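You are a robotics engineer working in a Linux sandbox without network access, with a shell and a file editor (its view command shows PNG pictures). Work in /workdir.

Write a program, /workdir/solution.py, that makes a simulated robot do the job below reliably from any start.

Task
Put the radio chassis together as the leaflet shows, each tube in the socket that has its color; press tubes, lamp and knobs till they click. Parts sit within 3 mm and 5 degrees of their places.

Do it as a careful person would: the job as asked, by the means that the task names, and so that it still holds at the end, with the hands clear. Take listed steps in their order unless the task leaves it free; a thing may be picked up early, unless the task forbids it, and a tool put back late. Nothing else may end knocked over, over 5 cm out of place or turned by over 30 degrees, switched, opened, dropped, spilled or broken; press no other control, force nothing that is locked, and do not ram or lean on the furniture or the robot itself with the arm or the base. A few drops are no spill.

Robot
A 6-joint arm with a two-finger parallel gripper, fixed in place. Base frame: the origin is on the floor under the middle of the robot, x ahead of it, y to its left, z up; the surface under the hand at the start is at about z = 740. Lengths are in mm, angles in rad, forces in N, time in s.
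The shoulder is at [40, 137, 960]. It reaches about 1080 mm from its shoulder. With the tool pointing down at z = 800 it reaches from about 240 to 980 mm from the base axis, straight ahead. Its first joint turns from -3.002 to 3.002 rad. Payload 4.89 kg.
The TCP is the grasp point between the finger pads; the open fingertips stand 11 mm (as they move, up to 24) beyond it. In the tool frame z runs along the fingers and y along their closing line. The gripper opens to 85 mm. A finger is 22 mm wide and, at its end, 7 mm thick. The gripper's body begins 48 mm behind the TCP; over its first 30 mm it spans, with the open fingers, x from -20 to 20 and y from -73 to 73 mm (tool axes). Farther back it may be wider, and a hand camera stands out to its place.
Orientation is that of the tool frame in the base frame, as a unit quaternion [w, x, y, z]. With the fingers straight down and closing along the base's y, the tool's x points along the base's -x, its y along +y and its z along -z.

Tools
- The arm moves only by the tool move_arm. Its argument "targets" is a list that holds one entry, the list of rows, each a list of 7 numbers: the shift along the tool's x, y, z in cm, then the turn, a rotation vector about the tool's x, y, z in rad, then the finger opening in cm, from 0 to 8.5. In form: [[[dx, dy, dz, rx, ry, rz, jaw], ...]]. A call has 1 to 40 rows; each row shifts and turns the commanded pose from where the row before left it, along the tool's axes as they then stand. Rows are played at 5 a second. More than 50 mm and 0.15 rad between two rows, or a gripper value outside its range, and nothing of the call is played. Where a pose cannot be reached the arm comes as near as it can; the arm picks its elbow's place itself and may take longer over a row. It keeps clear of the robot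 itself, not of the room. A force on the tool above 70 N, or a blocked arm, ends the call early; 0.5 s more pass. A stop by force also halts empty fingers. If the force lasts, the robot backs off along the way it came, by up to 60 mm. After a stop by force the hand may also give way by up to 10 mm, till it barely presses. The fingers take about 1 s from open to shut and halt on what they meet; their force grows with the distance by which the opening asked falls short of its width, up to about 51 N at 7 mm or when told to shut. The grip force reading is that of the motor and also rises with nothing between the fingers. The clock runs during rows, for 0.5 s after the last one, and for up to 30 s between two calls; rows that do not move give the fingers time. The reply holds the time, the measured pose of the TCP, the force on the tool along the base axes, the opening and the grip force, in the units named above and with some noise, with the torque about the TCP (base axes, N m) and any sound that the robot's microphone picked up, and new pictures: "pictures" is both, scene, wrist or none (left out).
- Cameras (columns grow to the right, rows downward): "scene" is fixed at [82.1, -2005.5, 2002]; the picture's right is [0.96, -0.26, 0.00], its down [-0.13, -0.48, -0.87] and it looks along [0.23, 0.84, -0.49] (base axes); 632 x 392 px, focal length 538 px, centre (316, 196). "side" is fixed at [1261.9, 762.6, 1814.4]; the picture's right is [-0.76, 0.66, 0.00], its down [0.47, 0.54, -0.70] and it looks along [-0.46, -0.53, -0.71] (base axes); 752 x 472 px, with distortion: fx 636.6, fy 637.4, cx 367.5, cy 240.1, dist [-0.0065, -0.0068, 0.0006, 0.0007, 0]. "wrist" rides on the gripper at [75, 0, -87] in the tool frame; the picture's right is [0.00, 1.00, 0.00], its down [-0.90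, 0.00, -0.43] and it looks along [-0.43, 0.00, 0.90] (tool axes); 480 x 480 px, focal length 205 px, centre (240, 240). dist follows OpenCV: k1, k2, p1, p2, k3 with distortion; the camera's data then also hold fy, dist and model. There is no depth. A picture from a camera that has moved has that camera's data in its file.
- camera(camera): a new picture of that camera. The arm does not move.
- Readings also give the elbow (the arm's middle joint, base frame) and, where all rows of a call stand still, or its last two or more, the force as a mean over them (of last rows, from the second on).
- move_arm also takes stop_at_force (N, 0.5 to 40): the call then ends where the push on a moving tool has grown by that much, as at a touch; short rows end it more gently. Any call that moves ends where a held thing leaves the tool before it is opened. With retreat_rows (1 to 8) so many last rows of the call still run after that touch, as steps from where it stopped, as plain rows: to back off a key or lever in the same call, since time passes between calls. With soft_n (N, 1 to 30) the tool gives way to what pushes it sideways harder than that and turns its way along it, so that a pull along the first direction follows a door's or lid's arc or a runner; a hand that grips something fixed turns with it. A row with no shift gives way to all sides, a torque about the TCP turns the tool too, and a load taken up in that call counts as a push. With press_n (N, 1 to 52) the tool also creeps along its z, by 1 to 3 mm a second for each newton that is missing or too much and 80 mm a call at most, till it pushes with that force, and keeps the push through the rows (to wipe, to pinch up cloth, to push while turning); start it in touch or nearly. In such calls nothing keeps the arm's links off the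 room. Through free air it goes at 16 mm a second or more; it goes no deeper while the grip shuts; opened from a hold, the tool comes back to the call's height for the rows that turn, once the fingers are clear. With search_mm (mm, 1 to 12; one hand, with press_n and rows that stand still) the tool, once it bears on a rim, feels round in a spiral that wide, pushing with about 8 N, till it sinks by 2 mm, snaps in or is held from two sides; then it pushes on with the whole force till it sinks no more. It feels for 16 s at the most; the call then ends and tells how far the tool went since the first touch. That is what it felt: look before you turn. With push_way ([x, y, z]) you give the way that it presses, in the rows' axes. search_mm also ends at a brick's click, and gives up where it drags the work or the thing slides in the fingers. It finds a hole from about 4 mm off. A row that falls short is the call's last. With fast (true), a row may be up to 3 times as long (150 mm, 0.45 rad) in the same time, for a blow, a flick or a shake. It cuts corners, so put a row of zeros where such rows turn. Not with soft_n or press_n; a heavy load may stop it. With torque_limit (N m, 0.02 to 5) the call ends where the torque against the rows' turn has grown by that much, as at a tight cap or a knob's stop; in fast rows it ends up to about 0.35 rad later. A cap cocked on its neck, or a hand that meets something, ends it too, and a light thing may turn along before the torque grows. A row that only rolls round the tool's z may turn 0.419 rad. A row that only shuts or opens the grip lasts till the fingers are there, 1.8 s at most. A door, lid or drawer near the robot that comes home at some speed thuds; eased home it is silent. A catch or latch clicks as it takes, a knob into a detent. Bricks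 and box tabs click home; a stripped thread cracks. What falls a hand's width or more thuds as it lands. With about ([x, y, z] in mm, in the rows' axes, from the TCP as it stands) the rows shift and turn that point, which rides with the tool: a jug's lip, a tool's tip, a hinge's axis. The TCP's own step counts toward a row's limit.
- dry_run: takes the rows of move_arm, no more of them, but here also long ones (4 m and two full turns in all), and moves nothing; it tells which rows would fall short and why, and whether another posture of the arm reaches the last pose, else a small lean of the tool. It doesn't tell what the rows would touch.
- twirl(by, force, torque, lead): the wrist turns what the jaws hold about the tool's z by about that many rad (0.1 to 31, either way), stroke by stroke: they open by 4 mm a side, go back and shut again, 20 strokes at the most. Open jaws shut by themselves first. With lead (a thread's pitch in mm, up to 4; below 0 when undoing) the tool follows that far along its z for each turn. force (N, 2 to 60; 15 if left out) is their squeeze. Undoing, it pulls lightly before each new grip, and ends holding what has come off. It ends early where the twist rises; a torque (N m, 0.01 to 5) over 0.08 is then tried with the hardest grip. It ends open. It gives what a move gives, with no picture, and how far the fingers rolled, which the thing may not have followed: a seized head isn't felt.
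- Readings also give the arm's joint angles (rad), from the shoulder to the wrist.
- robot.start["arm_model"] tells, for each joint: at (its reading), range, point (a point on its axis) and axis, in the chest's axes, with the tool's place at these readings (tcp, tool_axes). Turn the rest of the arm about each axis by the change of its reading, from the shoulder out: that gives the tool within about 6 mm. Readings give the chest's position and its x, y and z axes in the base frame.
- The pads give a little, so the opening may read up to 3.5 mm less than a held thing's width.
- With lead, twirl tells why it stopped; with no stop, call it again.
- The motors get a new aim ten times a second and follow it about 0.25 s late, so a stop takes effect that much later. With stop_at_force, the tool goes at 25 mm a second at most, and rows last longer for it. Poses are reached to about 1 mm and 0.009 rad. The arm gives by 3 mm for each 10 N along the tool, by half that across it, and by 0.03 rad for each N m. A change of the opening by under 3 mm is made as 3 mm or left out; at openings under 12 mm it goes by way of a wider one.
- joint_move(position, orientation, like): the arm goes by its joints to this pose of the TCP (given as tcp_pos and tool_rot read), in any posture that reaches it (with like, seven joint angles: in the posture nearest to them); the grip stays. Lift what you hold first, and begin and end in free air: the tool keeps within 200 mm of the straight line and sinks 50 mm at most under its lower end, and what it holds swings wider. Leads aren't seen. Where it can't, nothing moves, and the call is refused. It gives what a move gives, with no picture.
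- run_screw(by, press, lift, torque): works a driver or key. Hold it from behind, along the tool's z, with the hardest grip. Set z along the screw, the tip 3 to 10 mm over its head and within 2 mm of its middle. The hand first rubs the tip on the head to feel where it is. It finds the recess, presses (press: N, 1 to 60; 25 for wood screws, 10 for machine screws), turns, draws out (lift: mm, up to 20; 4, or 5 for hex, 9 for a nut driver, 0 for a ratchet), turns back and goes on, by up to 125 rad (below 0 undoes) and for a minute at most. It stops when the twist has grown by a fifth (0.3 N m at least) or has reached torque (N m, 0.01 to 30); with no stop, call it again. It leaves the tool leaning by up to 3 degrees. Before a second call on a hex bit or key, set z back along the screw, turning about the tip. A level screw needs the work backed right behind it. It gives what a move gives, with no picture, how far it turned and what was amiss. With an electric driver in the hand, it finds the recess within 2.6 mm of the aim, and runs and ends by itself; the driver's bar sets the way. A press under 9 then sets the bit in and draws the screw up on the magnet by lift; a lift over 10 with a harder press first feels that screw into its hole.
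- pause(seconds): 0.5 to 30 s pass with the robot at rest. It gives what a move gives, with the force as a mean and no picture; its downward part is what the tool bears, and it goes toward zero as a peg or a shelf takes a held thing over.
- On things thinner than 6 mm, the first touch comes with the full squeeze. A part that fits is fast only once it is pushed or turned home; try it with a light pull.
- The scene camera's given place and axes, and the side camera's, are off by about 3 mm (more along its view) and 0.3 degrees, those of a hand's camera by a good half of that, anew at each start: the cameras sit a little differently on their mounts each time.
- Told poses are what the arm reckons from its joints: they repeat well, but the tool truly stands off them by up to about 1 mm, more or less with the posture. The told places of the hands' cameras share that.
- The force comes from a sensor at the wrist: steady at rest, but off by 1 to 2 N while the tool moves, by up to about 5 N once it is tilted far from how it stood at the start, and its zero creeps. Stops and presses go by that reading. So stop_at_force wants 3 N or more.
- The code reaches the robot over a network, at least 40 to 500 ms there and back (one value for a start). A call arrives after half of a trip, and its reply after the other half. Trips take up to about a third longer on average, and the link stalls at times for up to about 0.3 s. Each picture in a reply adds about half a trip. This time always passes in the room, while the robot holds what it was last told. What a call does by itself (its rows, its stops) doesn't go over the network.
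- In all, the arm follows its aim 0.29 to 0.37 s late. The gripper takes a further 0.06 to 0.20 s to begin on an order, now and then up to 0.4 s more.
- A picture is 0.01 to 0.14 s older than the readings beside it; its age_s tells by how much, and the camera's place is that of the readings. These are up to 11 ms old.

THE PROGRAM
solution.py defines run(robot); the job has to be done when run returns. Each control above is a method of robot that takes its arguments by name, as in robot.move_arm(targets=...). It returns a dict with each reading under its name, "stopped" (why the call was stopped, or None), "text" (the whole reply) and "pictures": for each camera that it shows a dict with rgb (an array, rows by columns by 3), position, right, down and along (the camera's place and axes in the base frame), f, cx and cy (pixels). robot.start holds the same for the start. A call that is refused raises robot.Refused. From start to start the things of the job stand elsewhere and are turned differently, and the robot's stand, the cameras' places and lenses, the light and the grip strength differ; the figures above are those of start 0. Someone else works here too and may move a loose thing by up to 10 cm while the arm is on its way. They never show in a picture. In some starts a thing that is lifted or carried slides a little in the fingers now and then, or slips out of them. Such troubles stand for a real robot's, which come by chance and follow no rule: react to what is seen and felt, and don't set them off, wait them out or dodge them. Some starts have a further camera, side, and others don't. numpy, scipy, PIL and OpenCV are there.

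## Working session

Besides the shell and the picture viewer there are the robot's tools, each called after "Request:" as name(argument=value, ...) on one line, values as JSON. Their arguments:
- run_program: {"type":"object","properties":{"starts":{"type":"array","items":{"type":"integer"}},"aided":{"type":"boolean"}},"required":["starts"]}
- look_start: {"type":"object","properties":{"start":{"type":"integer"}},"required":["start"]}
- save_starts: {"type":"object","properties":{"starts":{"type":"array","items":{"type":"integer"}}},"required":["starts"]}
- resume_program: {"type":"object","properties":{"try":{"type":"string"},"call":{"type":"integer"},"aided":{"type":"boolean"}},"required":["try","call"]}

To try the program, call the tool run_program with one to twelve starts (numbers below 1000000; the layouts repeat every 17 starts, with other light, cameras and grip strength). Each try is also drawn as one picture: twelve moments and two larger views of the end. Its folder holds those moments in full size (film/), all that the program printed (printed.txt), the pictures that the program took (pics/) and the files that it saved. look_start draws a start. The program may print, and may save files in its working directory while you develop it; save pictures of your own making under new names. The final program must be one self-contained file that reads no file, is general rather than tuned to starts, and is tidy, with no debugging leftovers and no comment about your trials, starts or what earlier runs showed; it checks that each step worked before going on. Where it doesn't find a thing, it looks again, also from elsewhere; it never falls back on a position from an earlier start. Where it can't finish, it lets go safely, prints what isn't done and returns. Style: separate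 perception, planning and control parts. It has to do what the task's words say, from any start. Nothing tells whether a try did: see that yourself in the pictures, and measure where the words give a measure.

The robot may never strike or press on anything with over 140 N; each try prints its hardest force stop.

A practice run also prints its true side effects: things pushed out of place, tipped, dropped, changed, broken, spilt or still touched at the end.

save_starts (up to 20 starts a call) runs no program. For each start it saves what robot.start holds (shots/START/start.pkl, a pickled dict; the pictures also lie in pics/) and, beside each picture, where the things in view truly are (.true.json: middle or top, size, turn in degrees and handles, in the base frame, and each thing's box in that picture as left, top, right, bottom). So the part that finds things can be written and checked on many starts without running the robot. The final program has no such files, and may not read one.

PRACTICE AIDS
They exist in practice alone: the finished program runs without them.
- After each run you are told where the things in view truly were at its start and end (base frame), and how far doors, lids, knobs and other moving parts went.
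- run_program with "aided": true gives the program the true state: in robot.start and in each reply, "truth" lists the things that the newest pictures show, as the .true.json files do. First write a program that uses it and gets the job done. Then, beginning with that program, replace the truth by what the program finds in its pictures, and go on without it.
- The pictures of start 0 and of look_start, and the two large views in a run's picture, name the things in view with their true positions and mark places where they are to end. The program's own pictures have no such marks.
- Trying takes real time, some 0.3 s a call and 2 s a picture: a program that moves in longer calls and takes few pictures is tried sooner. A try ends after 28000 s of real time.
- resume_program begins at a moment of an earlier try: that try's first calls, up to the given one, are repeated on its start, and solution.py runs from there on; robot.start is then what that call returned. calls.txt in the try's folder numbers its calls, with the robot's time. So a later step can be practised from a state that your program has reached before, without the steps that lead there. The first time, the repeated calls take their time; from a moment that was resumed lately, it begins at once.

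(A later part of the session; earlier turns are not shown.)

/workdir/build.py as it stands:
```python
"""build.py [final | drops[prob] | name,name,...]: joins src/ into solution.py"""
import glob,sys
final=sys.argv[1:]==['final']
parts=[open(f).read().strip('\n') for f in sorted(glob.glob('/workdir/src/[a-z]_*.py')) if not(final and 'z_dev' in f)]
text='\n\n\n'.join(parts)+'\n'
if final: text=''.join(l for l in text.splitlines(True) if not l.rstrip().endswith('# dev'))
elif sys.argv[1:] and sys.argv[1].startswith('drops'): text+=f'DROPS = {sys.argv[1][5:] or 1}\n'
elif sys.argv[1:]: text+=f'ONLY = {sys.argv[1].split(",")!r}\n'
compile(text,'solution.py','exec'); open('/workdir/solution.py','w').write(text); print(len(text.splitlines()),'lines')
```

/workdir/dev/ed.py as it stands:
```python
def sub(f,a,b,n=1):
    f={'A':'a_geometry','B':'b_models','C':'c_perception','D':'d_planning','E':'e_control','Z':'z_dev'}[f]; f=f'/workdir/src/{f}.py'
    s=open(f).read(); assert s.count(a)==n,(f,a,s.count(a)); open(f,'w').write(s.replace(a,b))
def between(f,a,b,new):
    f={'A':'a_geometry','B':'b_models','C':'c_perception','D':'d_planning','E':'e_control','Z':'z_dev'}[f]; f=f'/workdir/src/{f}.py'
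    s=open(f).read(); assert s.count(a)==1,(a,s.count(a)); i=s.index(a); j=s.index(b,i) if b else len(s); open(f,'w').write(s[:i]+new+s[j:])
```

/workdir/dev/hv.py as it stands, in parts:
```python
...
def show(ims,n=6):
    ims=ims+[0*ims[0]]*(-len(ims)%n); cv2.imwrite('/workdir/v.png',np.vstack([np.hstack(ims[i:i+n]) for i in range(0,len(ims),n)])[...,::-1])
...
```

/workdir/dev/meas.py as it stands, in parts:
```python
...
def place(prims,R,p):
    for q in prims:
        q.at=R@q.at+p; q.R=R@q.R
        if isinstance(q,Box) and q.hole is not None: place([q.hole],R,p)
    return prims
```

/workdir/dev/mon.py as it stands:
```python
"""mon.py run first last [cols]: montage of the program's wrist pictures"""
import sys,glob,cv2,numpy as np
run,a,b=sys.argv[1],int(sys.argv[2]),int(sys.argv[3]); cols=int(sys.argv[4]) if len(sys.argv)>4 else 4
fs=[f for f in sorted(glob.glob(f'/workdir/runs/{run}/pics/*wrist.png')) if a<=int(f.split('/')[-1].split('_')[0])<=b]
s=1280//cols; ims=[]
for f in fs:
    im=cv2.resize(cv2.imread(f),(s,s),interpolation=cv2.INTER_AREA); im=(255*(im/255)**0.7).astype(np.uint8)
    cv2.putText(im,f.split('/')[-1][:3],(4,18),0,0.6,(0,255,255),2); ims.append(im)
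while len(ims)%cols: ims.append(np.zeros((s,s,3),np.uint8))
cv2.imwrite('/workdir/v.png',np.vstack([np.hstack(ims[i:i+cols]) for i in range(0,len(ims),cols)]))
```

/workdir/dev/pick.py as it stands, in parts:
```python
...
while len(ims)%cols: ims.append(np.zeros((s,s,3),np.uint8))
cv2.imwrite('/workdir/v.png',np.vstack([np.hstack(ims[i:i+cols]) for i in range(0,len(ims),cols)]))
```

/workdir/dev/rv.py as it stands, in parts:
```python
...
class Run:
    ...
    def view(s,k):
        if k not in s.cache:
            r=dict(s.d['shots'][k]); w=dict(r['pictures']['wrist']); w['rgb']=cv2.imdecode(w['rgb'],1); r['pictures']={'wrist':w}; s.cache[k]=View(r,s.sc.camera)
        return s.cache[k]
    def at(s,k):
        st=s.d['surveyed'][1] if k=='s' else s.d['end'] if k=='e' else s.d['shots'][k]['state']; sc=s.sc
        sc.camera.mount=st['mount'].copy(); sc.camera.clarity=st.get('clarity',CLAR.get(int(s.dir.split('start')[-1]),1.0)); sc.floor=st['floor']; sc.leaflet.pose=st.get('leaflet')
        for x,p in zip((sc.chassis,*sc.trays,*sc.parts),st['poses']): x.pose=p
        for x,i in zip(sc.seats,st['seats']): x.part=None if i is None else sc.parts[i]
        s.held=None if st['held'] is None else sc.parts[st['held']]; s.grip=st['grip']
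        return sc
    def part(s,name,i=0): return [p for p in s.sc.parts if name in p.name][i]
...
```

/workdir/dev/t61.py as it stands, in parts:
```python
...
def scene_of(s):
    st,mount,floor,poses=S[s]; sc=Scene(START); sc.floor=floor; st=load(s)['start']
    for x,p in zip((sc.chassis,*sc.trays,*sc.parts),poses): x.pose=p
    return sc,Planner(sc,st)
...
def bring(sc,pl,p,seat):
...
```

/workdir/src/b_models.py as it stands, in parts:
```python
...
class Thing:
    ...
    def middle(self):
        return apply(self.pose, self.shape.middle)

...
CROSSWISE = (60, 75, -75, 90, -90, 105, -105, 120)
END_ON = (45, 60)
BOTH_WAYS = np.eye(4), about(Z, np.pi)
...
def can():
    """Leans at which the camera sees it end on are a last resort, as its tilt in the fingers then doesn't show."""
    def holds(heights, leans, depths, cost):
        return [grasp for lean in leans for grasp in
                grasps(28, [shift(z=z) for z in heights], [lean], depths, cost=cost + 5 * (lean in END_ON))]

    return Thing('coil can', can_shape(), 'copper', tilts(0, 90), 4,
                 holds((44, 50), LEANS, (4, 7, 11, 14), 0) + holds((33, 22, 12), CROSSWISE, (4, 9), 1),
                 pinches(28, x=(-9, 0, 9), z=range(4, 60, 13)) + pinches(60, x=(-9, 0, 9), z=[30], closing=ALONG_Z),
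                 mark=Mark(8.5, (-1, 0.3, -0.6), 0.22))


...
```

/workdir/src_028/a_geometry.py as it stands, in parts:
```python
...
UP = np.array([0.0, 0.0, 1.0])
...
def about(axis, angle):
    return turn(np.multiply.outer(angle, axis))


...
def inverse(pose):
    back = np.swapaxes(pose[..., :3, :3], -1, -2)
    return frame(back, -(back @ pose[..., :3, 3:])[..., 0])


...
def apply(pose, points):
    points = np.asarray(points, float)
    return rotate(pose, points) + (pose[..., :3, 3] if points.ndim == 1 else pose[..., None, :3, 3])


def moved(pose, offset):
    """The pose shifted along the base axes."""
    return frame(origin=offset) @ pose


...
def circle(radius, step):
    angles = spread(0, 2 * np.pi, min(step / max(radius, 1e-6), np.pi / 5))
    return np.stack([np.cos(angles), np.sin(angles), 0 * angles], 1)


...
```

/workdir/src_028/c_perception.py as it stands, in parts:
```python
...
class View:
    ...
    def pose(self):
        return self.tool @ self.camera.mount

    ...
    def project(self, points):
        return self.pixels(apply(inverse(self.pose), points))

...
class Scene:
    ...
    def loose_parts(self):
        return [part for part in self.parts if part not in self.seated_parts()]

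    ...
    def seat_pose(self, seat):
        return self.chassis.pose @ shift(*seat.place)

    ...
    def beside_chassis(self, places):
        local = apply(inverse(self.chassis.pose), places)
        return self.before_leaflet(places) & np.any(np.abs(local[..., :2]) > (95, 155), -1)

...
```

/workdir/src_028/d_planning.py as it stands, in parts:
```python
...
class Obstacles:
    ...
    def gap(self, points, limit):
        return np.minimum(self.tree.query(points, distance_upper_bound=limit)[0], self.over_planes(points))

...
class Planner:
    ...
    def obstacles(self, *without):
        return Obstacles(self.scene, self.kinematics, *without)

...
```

```bash
cd /workdir/dev && python - <<'EOF'
from ed import *
sub('B',"END_ON = (45, 60)","END_ON = (30, 45)")
EOF
(python t84.py 0 > o0.txt & python t84.py 1 > o1.txt; wait); cat o0.txt o1.txt | grep LYING; cat t62.py; grep -n -A14 "PLAN coil can" ../runs/019_start417/log.txt | grep -v "^.*view" | sed -n 1,70p | cut -c1-200
```

```text
107 L5 x947 2s up 15>15/v48/0.2 | LYING 1>0/v50/5.6/flat 60>30/v60/2.2
113 L11 x798 2s up 0>0/v34/0.0 | LYING 2>0/v120/6.1/flat 60>30/v60/2.2
115 L13 x887 2s up 0>0/v34/0.0 | LYING 2>0/v49/5.6/flat 60>30/v60/2.2
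117 L15 x770 2s up 0>0/v34/0.0 | LYING 2>0/v50/5.5/flat 60>30/v60/2.2
122 L3 x803 1s up 0>0/v34/0.0 | LYING 45>45/v74/2.8
103 L1 x788 2s up 0>0/v34/0.0 | LYING 1>0/v120/6.1/flat 60>30/v60/2.2
110 L8 x847 1s up 0>0/v34/0.0 | LYING 44>45/v74/3.1
116 L14 x795 1s up 0>0/v34/0.0 | LYING 30>60/v23/3.5
"""plans from every rest of every part at random places; t62.py seed"""
from t61 import *
rng=np.random.default_rng(int(sys.argv[1])); T0=time.time()
for s in sys.argv[2:]:
    sc,pl=scene_of(int(s))
    for seats in sc.steps:
        for seat in sorted(seats,key=lambda x:-x.place[0]):
            p=[p for p in sc.loose_parts() if p.name==seat.name][0]; line=[]
            rests=p.rests+([about(Y,np.pi)] if p.name in('coil can','capacitor','lamp','dial plate') else [])
            if seat.name in ('gold tube','black tube') or sum(x.name==seat.name and x.part is not None for x in sc.seats): rests=[]
            for rest in rests:
                ob=pl.obstacles(p)
                while True:
                    c=np.array([rng.uniform(450,900),sc.chassis.pose[1,3]+rng.uniform(-450,450),sc.floor+10])
                    if ob.gap(c+20*UP,200)>15 and ob.tree.query(c)[0]>p.shape.radius+5 and sc.beside_chassis(c) and not any(np.all(np.abs(apply(inverse(t.pose),c)[:2])<115) for t in sc.trays): break
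                q=about(Z,rng.uniform(0,7))@rest; p.pose=moved(q,c-10*UP-apply(q,p.shape.middle)*(1,1,0)-apply(q,p.shape.cloud)[:,2].min()*UP); seat.part=None
                t0=time.time(); out=bring(sc,pl,p,seat); line.append(f"[{np.degrees(angle_between(rest[:3,2],UP)):.0f}] {' '.join(out)} {time.time()-t0:.0f}s")
            if line: print(s,seat.name,' '.join(line),flush=True)
            seat.part=p; p.pose=sc.seat_pose(seat)
200:PLAN coil can [ 832.2 -382.5  776.2] tilt 0.0 az 148 yaw 0.7 lean 15>15 seat cost 0.2 open 44 w 28
201-    #76 t400 [ 834.3 -382.5  880. ] e[0.4 0.1 0.3] r0.003 F[0.16 0.35 0.16] w44.5 g0.1  
202-    #77 t403 [ 832.6 -369.2  842.4] e[ 0.6 -0.9 -0.3] r0.004 F[-0.33  0.26 -0.04] w44.5 g0.1 pictures 
204-  watch 
205-  track coil can True 0.67 n289 foot [-0.   0.  -0.1] deg [-0.  -0.  -0.1]
206-    #78 t408 [ 832.7 -381.   799.3] e[ 0.6 -1.1  0.2] r0.005 F[-0.1  -0.33 -0.52] w44.5 g0.1 stop_at_force 
207-    #79 t410 [ 832.7 -381.   799.5] e[ 0.6 -1.1  0.4] r0.005 F[ 0.19  0.47 -0.61] w27.9 g44.8  
208-    #80 t412 [ 832.6 -380.7  834.4] e[ 0.5 -0.8  0.3] r0.005 F[ 0.5  0.4 -0.8] w27.9 g44.8  
209-    #81 t418 [ 936.6 -138.7  897.1] e[ 0.9  0.2 -1.4] r0.003 F[ 0.4  0.9 -1.2] w35.5 g0.0  
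210-DROP coil can at 21/30 chassis frame [ -7. -78. 157.]
211-    #82 t420 [ 936.8 -139.3  910.9] e[ 0.2 -0.6  0.5] r0.000 F[ 0.02  0.05 -1.  ] w0.0 g36.2  
212-    #83 t421 [ 936.7 -139.3  910.9] e[ 0.1 -0.6  0.5] r0.000 F[ 0.01  0.01 -1.06] w0.0 g36.2  
213-TROUBLE coil can: practice drop
214-    #84 t423 [ 936.7 -139.2  910.9] e[ 0.1 -0.5  0.5] r0.000 F[ 0.01  0.02 -1.06] w0.0 g36.1 stop_at_force 
--
236:PLAN coil can [ 910.8 -170.8  810.2] tilt 0.9 az -154 yaw -64.3 lean 16>15 seat cost 0.2 open 44 w 28
237-    #93 t468 [ 910.6 -169.6  912.3] e[ 0.1 -0.   0.2] r0.003 F[ 1.31  0.76 -0.18] w43.5 g0.0  
238-    #94 t471 [ 897.3 -177.3  876.3] e[ 0.2  0.1 -0.1] r0.003 F[ 1.09  0.83 -0.13] w43.5 g0.1 pictures 
240-  watch 
241-  track coil can True 0.66 n262 foot [-0.4 -0.3 -0. ] deg [-0.4  0.8 -0. ]
242-    #95 t476 [ 908.2 -171.8  833.2] e[-0.3  0.2  0. ] r0.008 F[1.29 0.47 0.24] w43.5 g0.0 stop_at_force 
243-    #96 t478 [ 908.3 -172.2  832.8] e[-0.2 -0.2 -0.4] r0.003 F[1.41 0.38 0.44] w27.9 g44.3  
244-    #97 t480 [ 908.  -172.   867.9] e[-0.5  0.  -0.3] r0.003 F[ 1.3  0.9 -0.7] w27.9 g44.7  
245-    #98 t485 [ 943.4 -119.9  856.2] e[-0.4  0.1  0.3] r0.004 F[ 1.34  0.37 -0.39] w27.9 g44.9 pictures 
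247-  held coil can 0.55 n34 foot [-0.5 -0.   0.1] deg [-0.  -0.8 -0. ]
248-  chassis 0.64 n963 foot [0.4 0.  0.1] deg [ 0.  -0.  -0.1]
249-    #99 t487 [ 943.5 -119.8  856.2] e[-0.7  0.1  0.1] r0.004 F[ 1.18  0.66 -0.83] w27.9 g44.5  
250-    #100 t492 [ 943.5 -120.1  832.8] e[-0.7 -0.2  8.7] r0.006 F[1.9 0.8 0. ] w27.9 g44.3 stop_at_force stopped in row 20: the force on the tool changed by as much as was asked; the commanded pose 
--
265:PLAN coil can [ 832.  -444.6  776.5] tilt 0.0 az 161 yaw 91.2 lean 0>0 seat cost 0.1 open 44 w 28
266-    #105 t508 [ 833.2 -444.8  879.5] e[-0.2 -0.   0.3] r0.001 F[ 0.64  0.05 -0.17] w43.5 g0.1  
267-    #106 t513 [ 832.  -444.5  844.8] e[ 0.   0.1 -0. ] r0.004 F[ 0.88 -0.5  -0.65] w43.5 g0.1 pictures 
269-  watch 
270-  track coil can True 0.73 n304 foot [-0.   0.1 -0. ] deg [-0.  -0.  -0.3]
271-    #107 t519 [ 831.9 -444.8  799.5] e[-0.  -0.3 -0.3] r0.006 F[ 0.73 -0.32 -0.44] w43.5 g0.2 stop_at_force 
272-    #108 t521 [ 831.9 -444.8  799.6] e[-0.  -0.3 -0.2] r0.006 F[ 0.81 -0.14 -0.14] w27.9 g44.4  
273-    #109 t523 [ 832.  -445.   833.8] e[ 0.1 -0.5 -1. ] r0.007 F[-0.2  0.1 -1.4] w27.9 g45.2  
274-    #110 t526 [ 871.6 -282.7  912.5] e[ 0.4  0.4 -0.8] r0.007 F[ 0.8  0.4 -0.1] w35.5 g0.1  heard: thud
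275-DROP coil can at 9/24 chassis frame [ -80. -219.  172.]
276-    #111 t528 [ 871.6 -283.1  912.8] e[ 0.  -0.4  0.3] r0.006 F[ 0.3   0.06 -0.41] w0.0 g36.2  
277-    #112 t530 [ 871.6 -283.1  912.8] e[ 0.  -0.4  0.3] r0.006 F[ 0.18  0.01 -0.39] w0.0 g36.0  
278-TROUBLE coil can: practice drop
279-    #113 t531 [ 871.6 -283.1  912.8] e[ 0.  -0.4  0.3] r0.006 F[ 0.18  0.02 -0.42] w0.0 g35.7 stop_at_force 
--
301:PLAN coil can [ 904.7 -428.3  753.4] tilt 89.7 az -64 yaw 18.4 lean 15>15 stage cost 6.4 open 44 w 28
302-    #122 t580 [ 875.9 -434.6  875.1] e[ 0.1 -0.1 -0.3] r0.003 F[ 1.61  0.95 -0.01] w44.1 g0.2  
303-    #123 t588 [ 901.6 -425.7  815.3] e[ 0.8  0.5 -0.6] r0.005 F[ 0.75  0.32 -0.52] w44.1 g0.1 pictures 
305-  watch 
306-  track coil can True 0.76 n259 foot [ 0.2 -0.1 -0.2] deg [0.  0.1 0.1]
307-    #124 t593 [ 907.6 -436.6  771.6] e[-0.3 -0.5 -0.7] r0.004 F[ 0.46  0.33 -0.2 ] w44.1 g0.0 stop_at_force 
308-    #125 t595 [ 907.6 -436.5  771.7] e[-0.3 -0.4 -0.6] r0.001 F[ 0.56  0.37 -0.11] w27.9 g44.7  
309-    #126 t597 [ 907.8 -436.   805.9] e[-0.1  0.1 -1.4] r0.001 F[ 0.8  0.5 -1.1] w27.9 g44.8  
310-    #127 t604 [759.2 -72.3 785.7] e[ 0.4  0.2 -1.2] r0.005 F[-0.08  0.07 -0.78] w27.9 g44.6 pictures 
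312-  held coil can 0.62 n28 foot [-1.2 -0.   2.4] deg [-0.  -0.1 -0. ]
313-    #128 t608 [759.5 -72.3 771.2] e[0.7 0.9 7.3] r0.003 F[0.6 0.3 0. ] w27.9 g44.7 stop_at_force stopped in row 15: the force on the tool changed by as much as was asked; the commanded pose now li
314-  DOWN [ 0.72  0.95 -3.72]
315-    #129 t610 [759.5 -72.3 771.3] e[0.  0.  0.1] r0.000 F[ 0.76  0.36 -0.04] w34.8 g0.0  
--
328:PLAN coil can [759.7 -63.7 752.2] tilt 91.0 az -90 yaw 32.7 lean 16>75 stage cost 3.5 open 44 w 28
329-    #135 t638 [ 758.5 -104.8  871.5] e[ 0.1 -0.   0.2] r0.003 F[ 1.    0.23 -1.09] w43.5 g0.1  
330-    #136 t640 [757.6 -95.4 814.6] e[-0.2 -0.3  0.4] r0.008 F[ 1.61 -0.39 -0.54] w43.5 g0.1 pictures 
332-  watch 
333-  track coil can True 0.75 n295 foot [-0.1  0.2  0.2] deg [-1.7  0.1 -0.2]
334-    #137 t646 [759.2 -82.4 773.4] e[ 0.3 -0.5  0.7] r0.009 F[ 0.67 -0.18 -0.67] w43.5 g0.0 stop_at_force 
335-    #138 t648 [759.1 -82.4 773.5] e[ 0.2 -0.5  0.8] r0.009 F[ 0.47 -0.3  -0.32] w27.9 g44.8  
336-    #139 t650 [758.6 -82.1 808. ] e[-0.3 -0.2  0.3] r0.009 F[ 0.7  0.4 -1.7] w27.9 g45.4  
337-    #140 t656 [756.2 -82.8 819.4] e[ 2.3 -0.2 16.5] r1.586 F[ 2.7 -0.4 -1.4] w27.9 g45.2 pictures 
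338-    #141 t663 [754.1 -82.2 802.6] e[ 0.2  0.4 -0.3] r0.009 F[ 3.81 -0.23 -0.3 ] w27.9 g44.5 pictures 
340-  held coil can 0.70 n34 foot [-0.4  0.  -0.6] deg [ 0.  -0.9 -0. ]
341-    #142 t668 [754.6 -82.7 789.7] e[ 1.   0.7 11.4] r0.005 F[ 3.1 -0.4  0.1] w27.9 g44.8 stop_at_force stopped in row 13: the force on the tool changed by as much as was asked; the commanded pose 
```

```bash
cd /workdir/dev && python - <<'EOF'
from ed import *
sub('B',"END_ON = (30, 45)","END_ON = (15, 30, 45, 60)")
sub('B','"""Leans at which the camera sees it end on are a last resort, as its tilt in the fingers then doesn\'t show."""','"""Leans at which the camera sees it nearly end on are a last resort, as its tilt then hardly shows."""')
EOF
(python t84.py 0 > o0.txt & python t84.py 1 > o1.txt; wait); cat o0.txt o1.txt
cat > t85.py <<'EOF'
"""cans at random places and rests, on the table and on the deck"""
from t61 import *
rng=np.random.default_rng(int(sys.argv[1]))
for s in sorted(S)[int(sys.argv[1])::2]:
    sc,pl=scene_of(s); line=[]
    for seat in sorted(sc.steps[0],key=lambda x:-x.place[0]):
        p=[p for p in sc.loose_parts() if p.name==seat.name][0]
        for rest in ([about(Y,np.pi/2)]*2+[about(Y,np.pi)] if p.name=='coil can' else []):
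            ob=pl.obstacles(p)
            while True:
                c=np.array([rng.uniform(450,900),sc.chassis.pose[1,3]+rng.uniform(-450,450),sc.floor+10])
                if ob.gap(c+20*UP,200)>15 and ob.tree.query(c)[0]>p.shape.radius+5 and sc.beside_chassis(c) and not any(np.all(np.abs(apply(inverse(t.pose),c)[:2])<115) for t in sc.trays): break
            q=about(Z,rng.uniform(0,7))@rest; p.pose=moved(q,c-10*UP-apply(q,p.shape.middle)*(1,1,0)-apply(q,p.shape.cloud)[:,2].min()*UP); seat.part=None
            out=bring(sc,pl,p,seat); line.append(' '.join(out))
        seat.part=p; p.pose=sc.seat_pose(seat)
    print(s,' | '.join(line),flush=True)
EOF
(python t85.py 0 > o0.txt & python t85.py 1 > o1.txt; wait); cat o0.txt o1.txt
```

```text
102 L0 x784 0s up 0>0/v34/0.0 | up 1>0/v34/0.0
104 L2 x780 0s up 0>0/v34/0.0 | up 0>0/v34/0.0
107 L5 x947 2s up 15>15/v48/0.2 | LYING 1>0/v50/5.6/flat 60>30/v60/2.2
109 L7 x898 0s up 0>0/v34/0.0 | up 0>0/v34/0.0
111 L9 x939 0s up 15>15/v48/0.2 | up 0>0/v34/0.0
113 L11 x798 2s up 0>0/v34/0.0 | LYING 2>0/v120/6.1/flat 60>30/v60/2.2
115 L13 x887 2s up 0>0/v34/0.0 | LYING 2>0/v49/5.6/flat 60>30/v60/2.2
117 L15 x770 2s up 0>0/v34/0.0 | LYING 2>0/v50/5.5/flat 60>30/v60/2.2
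122 L3 x803 0s up 0>0/v34/0.0 | LYING 45>45/v74/2.8
103 L1 x788 2s up 0>0/v34/0.0 | LYING 1>0/v120/6.1/flat 60>30/v60/2.2
106 L4 x857 0s up 0>0/v34/0.0 | up 0>0/v34/0.0
108 L6 x896 0s up 0>0/v34/0.0 | up 0>0/v34/0.0
110 L8 x847 0s up 0>0/v34/0.0 | LYING 44>45/v74/3.1
112 L10 x822 0s up 0>0/v34/0.0 | up 0>0/v34/0.0
114 L12 x818 0s up 0>0/v34/0.0 | up 0>0/v34/0.0
116 L14 x795 1s up 0>0/v34/0.0 | LYING 16>75/v36/3.6/up 0>0/v34/0.0
118 L16 x951 0s up 15>15/v48/0.2 | up 15>15/v48/0.2
102 45>45/2.6 | 15>15/6.4 60>30/2.2 | 60>30/7.7 60>30/2.2 | 30>60/3.2 0>0/0.0 | 45>45/2.6 | 60>30/7.7 60>30/2.2
104 0>0/5.5 60>30/2.2 | 15>75/3.3 0>0/0.0 | 45>45/8.4 60>30/2.2 | 0>0/5.6 60>30/2.2 | 45>45/2.7 | 60>30/7.7 60>30/2.2
107 0>0/5.5 60>30/2.2 | 45>45/2.6 | 60>30/7.7 60>30/2.2 | 60>30/2.2 | 60>30/2.2 | 60>30/7.7 60>30/2.2
109 60>30/2.2 | 60>30/2.2 | 60>30/7.7 60>30/2.2 | 15>75/3.2 0>0/0.0 | 0>0/5.5 60>30/2.2 | 60>30/7.8 60>30/2.2
111 30>60/3.4 | 45>45/2.6 | 45>45/8.3 60>30/2.2 | 45>45/2.6 | 60>30/2.2 | 60>30/7.7 60>30/2.2
113 15>75/3.3 0>0/0.0 | 60>30/2.2 | 30>60/11.0 45>45/2.6 | 45>45/2.7 | 15>75/3.5 0>0/0.0 | 45>45/8.3 60>30/2.2
115 60>30/2.2 | 0>0/5.7 60>30/2.2 | 60>30/7.7 60>30/2.2 | 60>30/2.2 | 45>45/2.6 | 60>30/7.7 60>30/2.2
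117 30>60/3.2 0>0/0.0 | 15>75/3.2 0>0/0.0 | 45>45/8.5 60>30/2.2 | 15>75/3.2 0>0/0.0 | 15>15/5.6 60>30/2.2 | 60>30/7.7 60>30/2.2
122 15>75/3.5 0>0/0.0 | 45>45/2.6 | 45>45/9.6 45>45/2.6 | 0>0/7.2 45>45/2.6 | 60>30/2.2 | 60>30/8.2 45>45/2.6
103 15>15/5.5 60>30/2.2 | 15>75/3.3 0>0/0.0 | 60>30/7.7 60>30/2.2 | 45>45/2.7 | 15>75/3.8 0>0/0.0 | 45>45/8.4 60>30/2.2
106 0>0/5.9 60>30/2.2 | 60>30/2.2 | 30>60/10.0 45>45/2.6 | 60>30/2.2 | 30>60/3.3 0>0/0.0 | 60>30/7.7 60>30/2.2
108 45>45/2.7 | 0>0/5.5 60>30/2.2 | 45>45/8.3 60>30/2.2 | 45>45/2.6 | 30>60/3.3 0>0/0.0 | 60>30/7.7 60>30/2.2
110 45>45/2.6 | 30>60/3.4 0>0/0.0 | 60>30/7.7 60>30/2.2 | 60>30/2.2 | 45>45/2.6 | 45>45/8.3 60>30/2.2
112 30>60/3.3 0>0/0.0 | 15>75/3.3 0>0/0.0 | 45>45/9.1 60>30/2.2 | 60>30/2.2 | 45>45/2.6 | 60>30/7.7 60>30/2.2
114 15>75/3.2 0>0/0.0 | 15>15/5.5 60>30/2.2 | 60>30/7.7 60>30/2.2 | 45>45/2.8 | 0>0/5.5 60>30/2.2 | 60>30/7.8 60>30/2.2
116 30>30/0.6 45>45/2.6 | 60>30/2.3 | 60>30/7.8 60>30/2.2 | 15>15/5.5 60>30/2.2 | 15>15/6.4 60>30/2.2 | 60>30/7.7 60>30/2.2
118 30>60/3.4 | 45>45/2.6 | 60>30/7.7 60>30/2.2 | 60>30/2.2 | 15>75/3.4 15>15/0.2 | 60>30/7.7 60>30/2.2
```

```bash
cd /workdir
python build.py capacitor,can && python -c "print([s%17 for s in (4013,4023,4017,4025,4026,4015,4020,3024)])"; grep -n "skip(" src/*.py
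```

```text
2257 lines
[1, 11, 5, 13, 14, 3, 8, 15]
src/c_perception.py:388:        steps = ([seat for seat in seats if not skip(seat)] for seats in steps)  # dev
src/z_dev.py:31:def skip(seat): return (ONLY is not None and not any(n in seat.name for n in ONLY)) or (DROPS and seat.failures >= 4)
```

Request:
run_program(starts=[4013,4023,4017,4020])

```text
start 4013: the program ran to its end; ended at 405 s after 88 calls; force stops 0; side effects: none; picture: runs/032_start4013/film.png
truly, at the start (base frame, mm): radio chassis middle [788.0, -166.0, 785.0], turned -95.0 degrees; tube shield middle [509.0, 223.0, 775.0], turned 50.0 degrees; coil can middle [706.0, -525.0, 776.0], turned 63.0 degrees; tube shield middle [507.0, 100.0, 775.0], turned 147.0 degrees; coil can middle [639.0, -607.0, 754.0], turned 26.0 degrees; filter capacitor middle [572.0, 122.0, 779.0], turned 107.0 degrees; radio speaker middle [686.0, -397.0, 788.0], turned -90.0 degrees; dial plate middle [610.0, -455.0, 760.0], turned -90.0 degrees; gold radio tube middle [763.0, 209.0, 755.0], turned -12.0 degrees; red radio tube middle [685.0, 213.0, 785.0], turned -90.0 degrees; green radio tube middle [685.0, 57.0, 779.0], turned -90.0 degrees; white radio tube middle [782.0, 109.0, 758.0], turned 130.0 degrees; black radio tube middle [615.0, 213.0, 791.0], turned -90.0 degrees; dial lamp middle [501.0, 12.0, 747.0], turned 180.0 degrees; small radio knob middle [495.0, -542.0, 752.0], turned 155.0 degrees; large tuning knob middle [538.0, -358.0, 755.0], turned -76.0 degrees
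truly, at the end (base frame, mm): radio chassis middle [788.0, -166.0, 785.0], turned -95.0 degrees; tube shield middle [509.0, 223.0, 775.0], turned 50.0 degrees; coil can middle [786.0, -229.0, 810.0], turned 84.0 degrees; tube shield middle [507.0, 100.0, 775.0], turned 147.0 degrees; coil can middle [797.0, -109.0, 810.0], turned 85.0 degrees; filter capacitor middle [855.0, -122.0, 813.0], turned 91.0 degrees; radio speaker middle [686.0, -397.0, 788.0], turned -90.0 degrees; dial plate middle [610.0, -455.0, 760.0], turned -90.0 degrees; gold radio tube middle [763.0, 209.0, 755.0], turned -12.0 degrees; red radio tube middle [685.0, 213.0, 785.0], turned -90.0 degrees; green radio tube middle [685.0, 57.0, 779.0], turned -90.0 degrees; white radio tube middle [782.0, 109.0, 758.0], turned 130.0 degrees; black radio tube middle [615.0, 213.0, 791.0], turned -90.0 degrees; dial lamp middle [501.0, 12.0, 747.0], turned 180.0 degrees; small radio knob middle [495.0, -542.0, 752.0], turned 155.0 degrees; large tuning knob middle [538.0, -358.0, 755.0], turned -76.0 degrees
not done: ['green tube', 'red tube', 'gold tube', 'black tube', 'white tube', 'shield', 'shield', 'lamp', 'speaker', 'dial plate', 'small knob', 'large knob', 'small knob']
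calls 88 views 58 t 405 cpu 65 mem 543

start 4023: the program ran to its end; ended at 409 s after 86 calls; force stops 0; side effects: wr lamp on the floor; picture: runs/032_start4023/film.png
truly, at the start (base frame, mm): radio chassis middle [799.0, -212.0, 785.0], turned -86.0 degrees; tube shield middle [517.0, 167.0, 775.0], turned 89.0 degrees; coil can middle [629.0, -677.0, 754.0], turned -139.0 degrees; tube shield middle [510.0, 21.0, 775.0], turned 75.0 degrees; coil can middle [682.0, -595.0, 776.0], turned -90.0 degrees; filter capacitor middle [580.0, -21.0, 779.0], turned -133.0 degrees; radio speaker middle [574.0, -316.0, 757.0], turned 4.0 degrees; dial plate middle [610.0, -505.0, 760.0], turned -90.0 degrees; gold radio tube middle [615.0, 85.0, 785.0], turned -90.0 degrees; red radio tube middle [749.0, 57.0, 754.0], turned 67.0 degrees; green radio tube middle [745.0, 168.0, 753.0], turned -136.0 degrees; white radio tube middle [685.0, 85.0, 789.0], turned -90.0 degrees; black radio tube middle [615.0, 163.0, 791.0], turned -90.0 degrees; dial lamp middle [509.0, 102.0, 753.0], turned -32.0 degrees; small radio knob middle [500.0, -608.0, 754.0], turned -43.0 degrees; large tuning knob middle [521.0, -435.0, 755.0], turned -99.0 degrees
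truly, at the end (base frame, mm): radio chassis middle [799.0, -212.0, 785.0], turned -86.0 degrees; tube shield middle [517.0, 167.0, 775.0], turned 89.0 degrees; coil can middle [799.0, -154.0, 810.0], turned 3.0 degrees; tube shield middle [510.0, 21.0, 775.0], turned 75.0 degrees; coil can middle [807.0, -274.0, 810.0], turned 4.0 degrees; filter capacitor middle [857.0, -159.0, 813.0], turned -129.0 degrees; radio speaker middle [574.0, -316.0, 757.0], turned 4.0 degrees; dial plate middle [610.0, -505.0, 760.0], turned -90.0 degrees; gold radio tube middle [615.0, 85.0, 785.0], turned -90.0 degrees; red radio tube middle [749.0, 57.0, 754.0], turned 67.0 degrees; green radio tube middle [745.0, 168.0, 753.0], turned -136.0 degrees; white radio tube middle [685.0, 85.0, 789.0], turned -90.0 degrees; black radio tube middle [615.0, 163.0, 791.0], turned -90.0 degrees; small radio knob middle [500.0, -608.0, 754.0], turned -43.0 degrees; large tuning knob middle [521.0, -435.0, 755.0], turned -99.0 degrees; small radio knob middle [509.0, -480.0, 755.0], turned -174.0 degrees
not done: ['green tube', 'red tube', 'gold tube', 'black tube', 'white tube', 'shield', 'shield', 'lamp', 'speaker', 'dial plate', 'small knob', 'large knob', 'small knob']
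calls 86 views 56 t 408 cpu 65 mem 547

start 4017: the program ran to its end; ended at 450 s after 87 calls; force stops 0; side effects: none; picture: runs/032_start4017/film.png
truly, at the start (base frame, mm): radio chassis middle [947.0, -60.0, 785.0], turned -94.0 degrees; tube shield middle [700.0, 270.0, 775.0], turned 12.0 degrees; coil can middle [752.0, -520.0, 754.0], turned 32.0 degrees; tube shield middle [680.0, 133.0, 775.0], turned -160.0 degrees; coil can middle [832.0, -445.0, 776.0], turned -90.0 degrees; filter capacitor middle [897.0, 259.0, 773.0], turned 145.0 degrees; radio speaker middle [836.0, -297.0, 788.0], turned -90.0 degrees; dial plate middle [760.0, -355.0, 760.0], turned -90.0 degrees; gold radio tube middle [765.0, 235.0, 785.0], turned -90.0 degrees; red radio tube middle [834.0, 313.0, 785.0], turned -90.0 degrees; green radio tube middle [895.0, 200.0, 753.0], turned -177.0 degrees; white radio tube middle [835.0, 235.0, 789.0], turned -90.0 degrees; black radio tube middle [892.0, 326.0, 762.0], turned 19.0 degrees; dial lamp middle [821.0, 367.0, 747.0], turned 93.0 degrees; small radio knob middle [701.0, -356.0, 755.0], turned 92.0 degrees; large tuning knob middle [661.0, -294.0, 755.0], turned -145.0 degrees
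truly, at the end (base frame, mm): radio chassis middle [947.0, -60.0, 785.0], turned -94.0 degrees; tube shield middle [700.0, 270.0, 775.0], turned 12.0 degrees; coil can middle [955.0, -3.0, 810.0], turned 86.0 degrees; tube shield middle [680.0, 133.0, 775.0], turned -160.0 degrees; coil can middle [948.0, -122.0, 810.0], turned -94.0 degrees; filter capacitor middle [1012.0, -14.0, 813.0], turned 153.0 degrees; radio speaker middle [836.0, -297.0, 788.0], turned -90.0 degrees; dial plate middle [760.0, -355.0, 760.0], turned -90.0 degrees; gold radio tube middle [765.0, 235.0, 785.0], turned -90.0 degrees; red radio tube middle [834.0, 313.0, 785.0], turned -90.0 degrees; green radio tube middle [895.0, 200.0, 753.0], turned -177.0 degrees; white radio tube middle [835.0, 235.0, 789.0], turned -90.0 degrees; black radio tube middle [892.0, 326.0, 762.0], turned 16.0 degrees; dial lamp middle [821.0, 367.0, 747.0], turned 93.0 degrees; small radio knob middle [701.0, -356.0, 755.0], turned 92.0 degrees; large tuning knob middle [661.0, -294.0, 755.0], turned -145.0 degrees
not done: ['green tube', 'red tube', 'gold tube', 'black tube', 'white tube', 'shield', 'shield', 'lamp', 'speaker', 'dial plate', 'small knob', 'large knob', 'small knob']
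calls 87 views 55 t 449 cpu 68 mem 551

start 4020: the program ran to its end; ended at 372 s after 74 calls; force stops 0; side effects: none; picture: runs/032_start4020/film.png
truly, at the start (base frame, mm): radio chassis middle [847.0, -2.0, 785.0], turned -92.0 degrees; tube shield middle [590.0, 378.0, 775.0], turned -44.0 degrees; coil can middle [743.0, -344.0, 776.0], turned -72.0 degrees; tube shield middle [558.0, 169.0, 772.0], turned -109.0 degrees; coil can middle [534.0, -462.0, 754.0], turned -179.0 degrees; filter capacitor middle [665.0, 207.0, 779.0], turned -90.0 degrees; radio speaker middle [736.0, -247.0, 788.0], turned -90.0 degrees; dial plate middle [660.0, -305.0, 760.0], turned -90.0 degrees; gold radio tube middle [665.0, 285.0, 785.0], turned -90.0 degrees; red radio tube middle [797.0, 240.0, 755.0], turned 7.0 degrees; green radio tube middle [602.0, 235.0, 759.0], turned -92.0 degrees; white radio tube middle [863.0, 323.0, 758.0], turned 179.0 degrees; black radio tube middle [869.0, 434.0, 759.0], turned -148.0 degrees; dial lamp middle [549.0, 277.0, 749.0], turned -120.0 degrees; small radio knob middle [575.0, -362.0, 755.0], turned -107.0 degrees; large tuning knob middle [668.0, -178.0, 752.0], turned 18.0 degrees
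truly, at the end (base frame, mm): radio chassis middle [847.0, -2.0, 785.0], turned -92.0 degrees; tube shield middle [590.0, 378.0, 775.0], turned -44.0 degrees; coil can middle [849.0, -64.0, 810.0], turned -2.0 degrees; tube shield middle [558.0, 169.0, 772.0], turned -109.0 degrees; coil can middle [854.0, 55.0, 810.0], turned -2.0 degrees; filter capacitor middle [911.0, 46.0, 813.0], turned -108.0 degrees; radio speaker middle [736.0, -247.0, 788.0], turned -90.0 degrees; dial plate middle [660.0, -305.0, 760.0], turned -90.0 degrees; gold radio tube middle [665.0, 285.0, 785.0], turned -90.0 degrees; red radio tube middle [797.0, 240.0, 755.0], turned 7.0 degrees; green radio tube middle [602.0, 235.0, 759.0], turned -92.0 degrees; white radio tube middle [863.0, 323.0, 758.0], turned 179.0 degrees; black radio tube middle [869.0, 434.0, 759.0], turned -148.0 degrees; dial lamp middle [549.0, 277.0, 749.0], turned -121.0 degrees; small radio knob middle [575.0, -362.0, 755.0], turned -107.0 degrees; large tuning knob middle [668.0, -178.0, 752.0], turned 18.0 degrees
not done: ['green tube', 'red tube', 'gold tube', 'black tube', 'white tube', 'shield', 'shield', 'lamp', 'speaker', 'dial plate', 'small knob', 'large knob', 'small knob']
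calls 74 views 50 t 372 cpu 61 mem 542
```

```bash
cd /workdir && grep -v "^    view\|^  watch" runs/032_start4023/log.txt | cut -c1-190 | sed -n '1,400p' | grep -n -E "PLAN|TROUBLE|thud|heard|held|TOUCH|DOWN|FELT|SEATED|lamp|SURV" ; python dev/mon.py 032_start4023 0 200 8
```

```text
59:  found lamp 0.83 [508.8 101.7 753. ] tilt 89.4 az 149 yaw 148.5
60:  track lamp True 0.60 n328 foot [ 0.1  0.1 -0.1] deg [0.1 0.2 0.1]
75:SURVEYED 30 views, mount [-0.87  1.56  0.75] floor 740.7 clarity 0.98
79:PLAN capacitor [580.1 -20.7 780.1] tilt 0.0 az -24 yaw -2.9 lean 0>0 seat cost 0.0 open 37 w 21
85:    #37 t216 [580.1 -20.3 841.9] e[ 0.1  0.4 -0.8] r0.004 F[ 0.5 -0.3 -1.1] w20.8 g47.8  heard: thud, thud
87:  held capacitor 0.76 n33 foot [ 0.4 -0.   0.3] deg [ 0.   0.1 -0. ]
91:  TOUCH capacitor [-0.12 -0.21  0.22]
96:  SEATED capacitor foot [-1.1 -0.2  0.2] deg [0.4 1.5 0. ]
101:PLAN coil can [ 682.1 -594.8  776.7] tilt 0.0 az 141 yaw 90.8 lean 0>0 seat cost 0.0 open 44 w 28
109:  held coil can 0.58 n35 foot [-0. -0.  0.] deg [ 0.  -0.3 -0. ]
113:  TOUCH coil can [-0.25 -0.02 -0.77]
119:  SEATED coil can foot [-0.4 -0.2 -0.3] deg [ 0.   0.  -0.7]
128:PLAN coil can [ 629.  -677.7  753.6] tilt 89.4 az -57 yaw -65.6 lean 1>0 stage cost 6.3 open 44 w 28
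136:  held coil can 0.75 n30 foot [-0.5  0.  -0.8] deg [-0.   1.1  0. ]
138:  DOWN [-1.53  0.44  0.02]
147:PLAN coil can [ 616.5 -173.5  753.8] tilt 91.3 az -150 yaw -5.2 lean 46>45 seat cost 3.0 open 44 w 28
157:  held coil can 0.76 n33 foot [ 0.  -0.  -0.2] deg [ 0.   0.3 -0. ]
161:  TOUCH coil can [-0.13 -0.42 -0.03]
169:  SEATED coil can foot [ 0.  -0.3 -0.7] deg [ 0.   0.  -0.2]
```

View /workdir/runs/032_start4023/film.png

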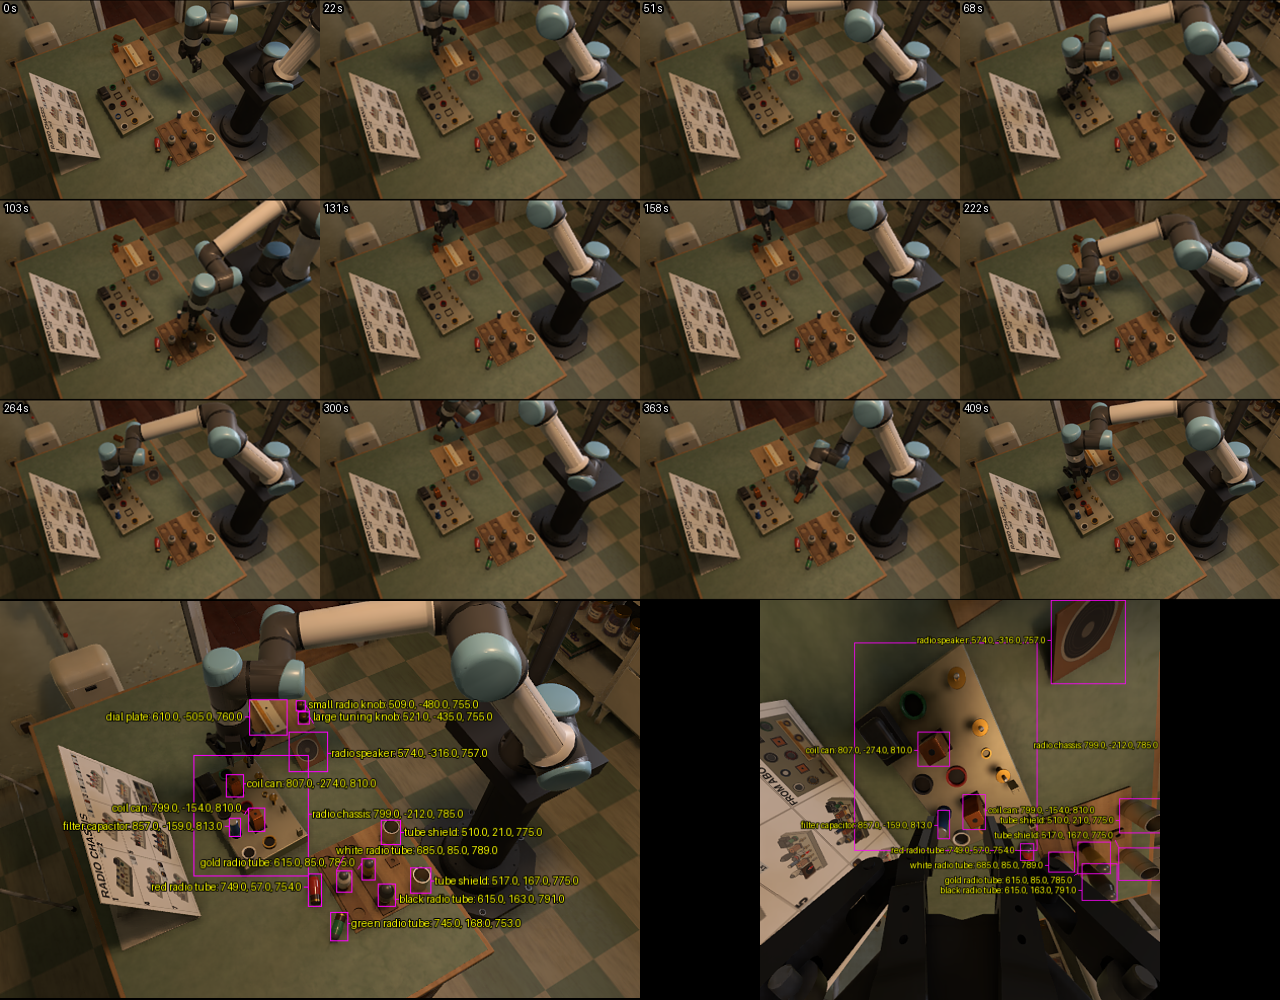

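```bash
cd /workdir && sed -n 72,92p runs/032_start4023/log.txt | cut -c1-200; cd dev; cat > t86.py <<'EOF'
from rv import *
r=Run('032_start4023'); r.at('s'); c=r.part('lamp').middle.copy(); ims=[]
for k in range(0,r.n):
    v=r.view(k); u=v.project(c); d=apply(inverse(v.pose),c)[2]
    if d>50 and np.all((u>25)&(u<455)) and d<420:
        h=int(min(200,75*205/d)); im=cv2.copyMakeBorder(r.d['shots'][k] and cv2.imdecode(r.d['shots'][k]['pictures']['wrist']['rgb'],1)[...,::-1],300,300,300,300,0)
        x,y=(u+300).astype(int); im=cv2.resize(im[y-h:y+h,x-h:x+h],(280,280),interpolation=cv2.INTER_CUBIC); im=(255*(im/255)**0.7).astype(np.uint8)
        cv2.circle(im,(140,140),35,(0,255,255),1); cv2.putText(im,f"v{k} #{r.d['shots'][k]['call']} t{r.d['shots'][k]['t']:.0f}",(4,16),0,0.5,(0,255,255),1); ims.append(im)
while len(ims)%5: ims.append(np.zeros((280,280,3),np.uint8))
cv2.imwrite('/workdir/v.png',np.vstack([np.hstack(ims[i:i+5]) for i in range(0,len(ims),5)]))
EOF
python t86.py
```

```text
  track speaker True 0.77 n1307 foot [-0.1 -0.1  0.3] deg [-0.1 -0.1 -0.1]
  found coil can 0.93 [ 682.5 -594.9  775.8] tilt 0.6 az 123 yaw 89.1
  track coil can True 0.68 n564 foot [-0.2  0.3  0.1] deg [0.5 0.3 0.4]
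  found coil can 0.92 [ 629.1 -677.8  753. ] tilt 89.4 az -57 yaw -99.4
  track coil can True 0.71 n567 foot [-0.  0. -0.] deg [-0.2  0.2 -0.1]
  found capacitor 0.84 [579.8 -21.  779.5] tilt 0.2 az 161 yaw -2.9
  track capacitor True 0.66 n571 foot [-0.1  0.1  0.3] deg [ 0.1  0.2 -0. ]
  found red tube 0.82 [748.4  57.4 754.6] tilt 87.9 az -113 yaw -172.8
  track red tube True 0.61 n554 foot [ 0.1 -0.1 -0.3] deg [-0.1  0.1 -0.3]
  found green tube 0.88 [746.  167.6 752.8] tilt 89.4 az 43 yaw 39.3
  track green tube True 0.64 n561 foot [-0. -0.  0.] deg [-0.  0. -0.]
  found gold tube 0.88 [614.6  84.9 784.9] tilt 0.5 az 70 yaw 1.5
  track gold tube True 0.65 n380 foot [0.  0.3 0.1] deg [ 0.5 -0.2 -0. ]
  found white tube 0.87 [684.9  85.  789. ] tilt 0.2 az 49 yaw -0.0
  track white tube True 0.75 n383 foot [0.1 0.2 0. ] deg [ 0.2 -0.2 -0. ]
  found black tube 0.74 [614.5 163.3 790.4] tilt 0.4 az -24 yaw -2.0
  track black tube True 0.55 n396 foot [0.6 0.  0.1] deg [-0.2 -0.4 -0. ]
  found lamp 0.83 [508.8 101.7 753. ] tilt 89.4 az 149 yaw 148.5
  track lamp True 0.60 n328 foot [ 0.1  0.1 -0.1] deg [0.1 0.2 0.1]
  found large knob 0.96 [ 521.1 -435.1  755.4] tilt 4.3 az 140 yaw 152.0
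  track large knob True 0.80 n360 foot [-0.7  0.6 -0.1] deg [ 2.8  3.3 -0. ]
```

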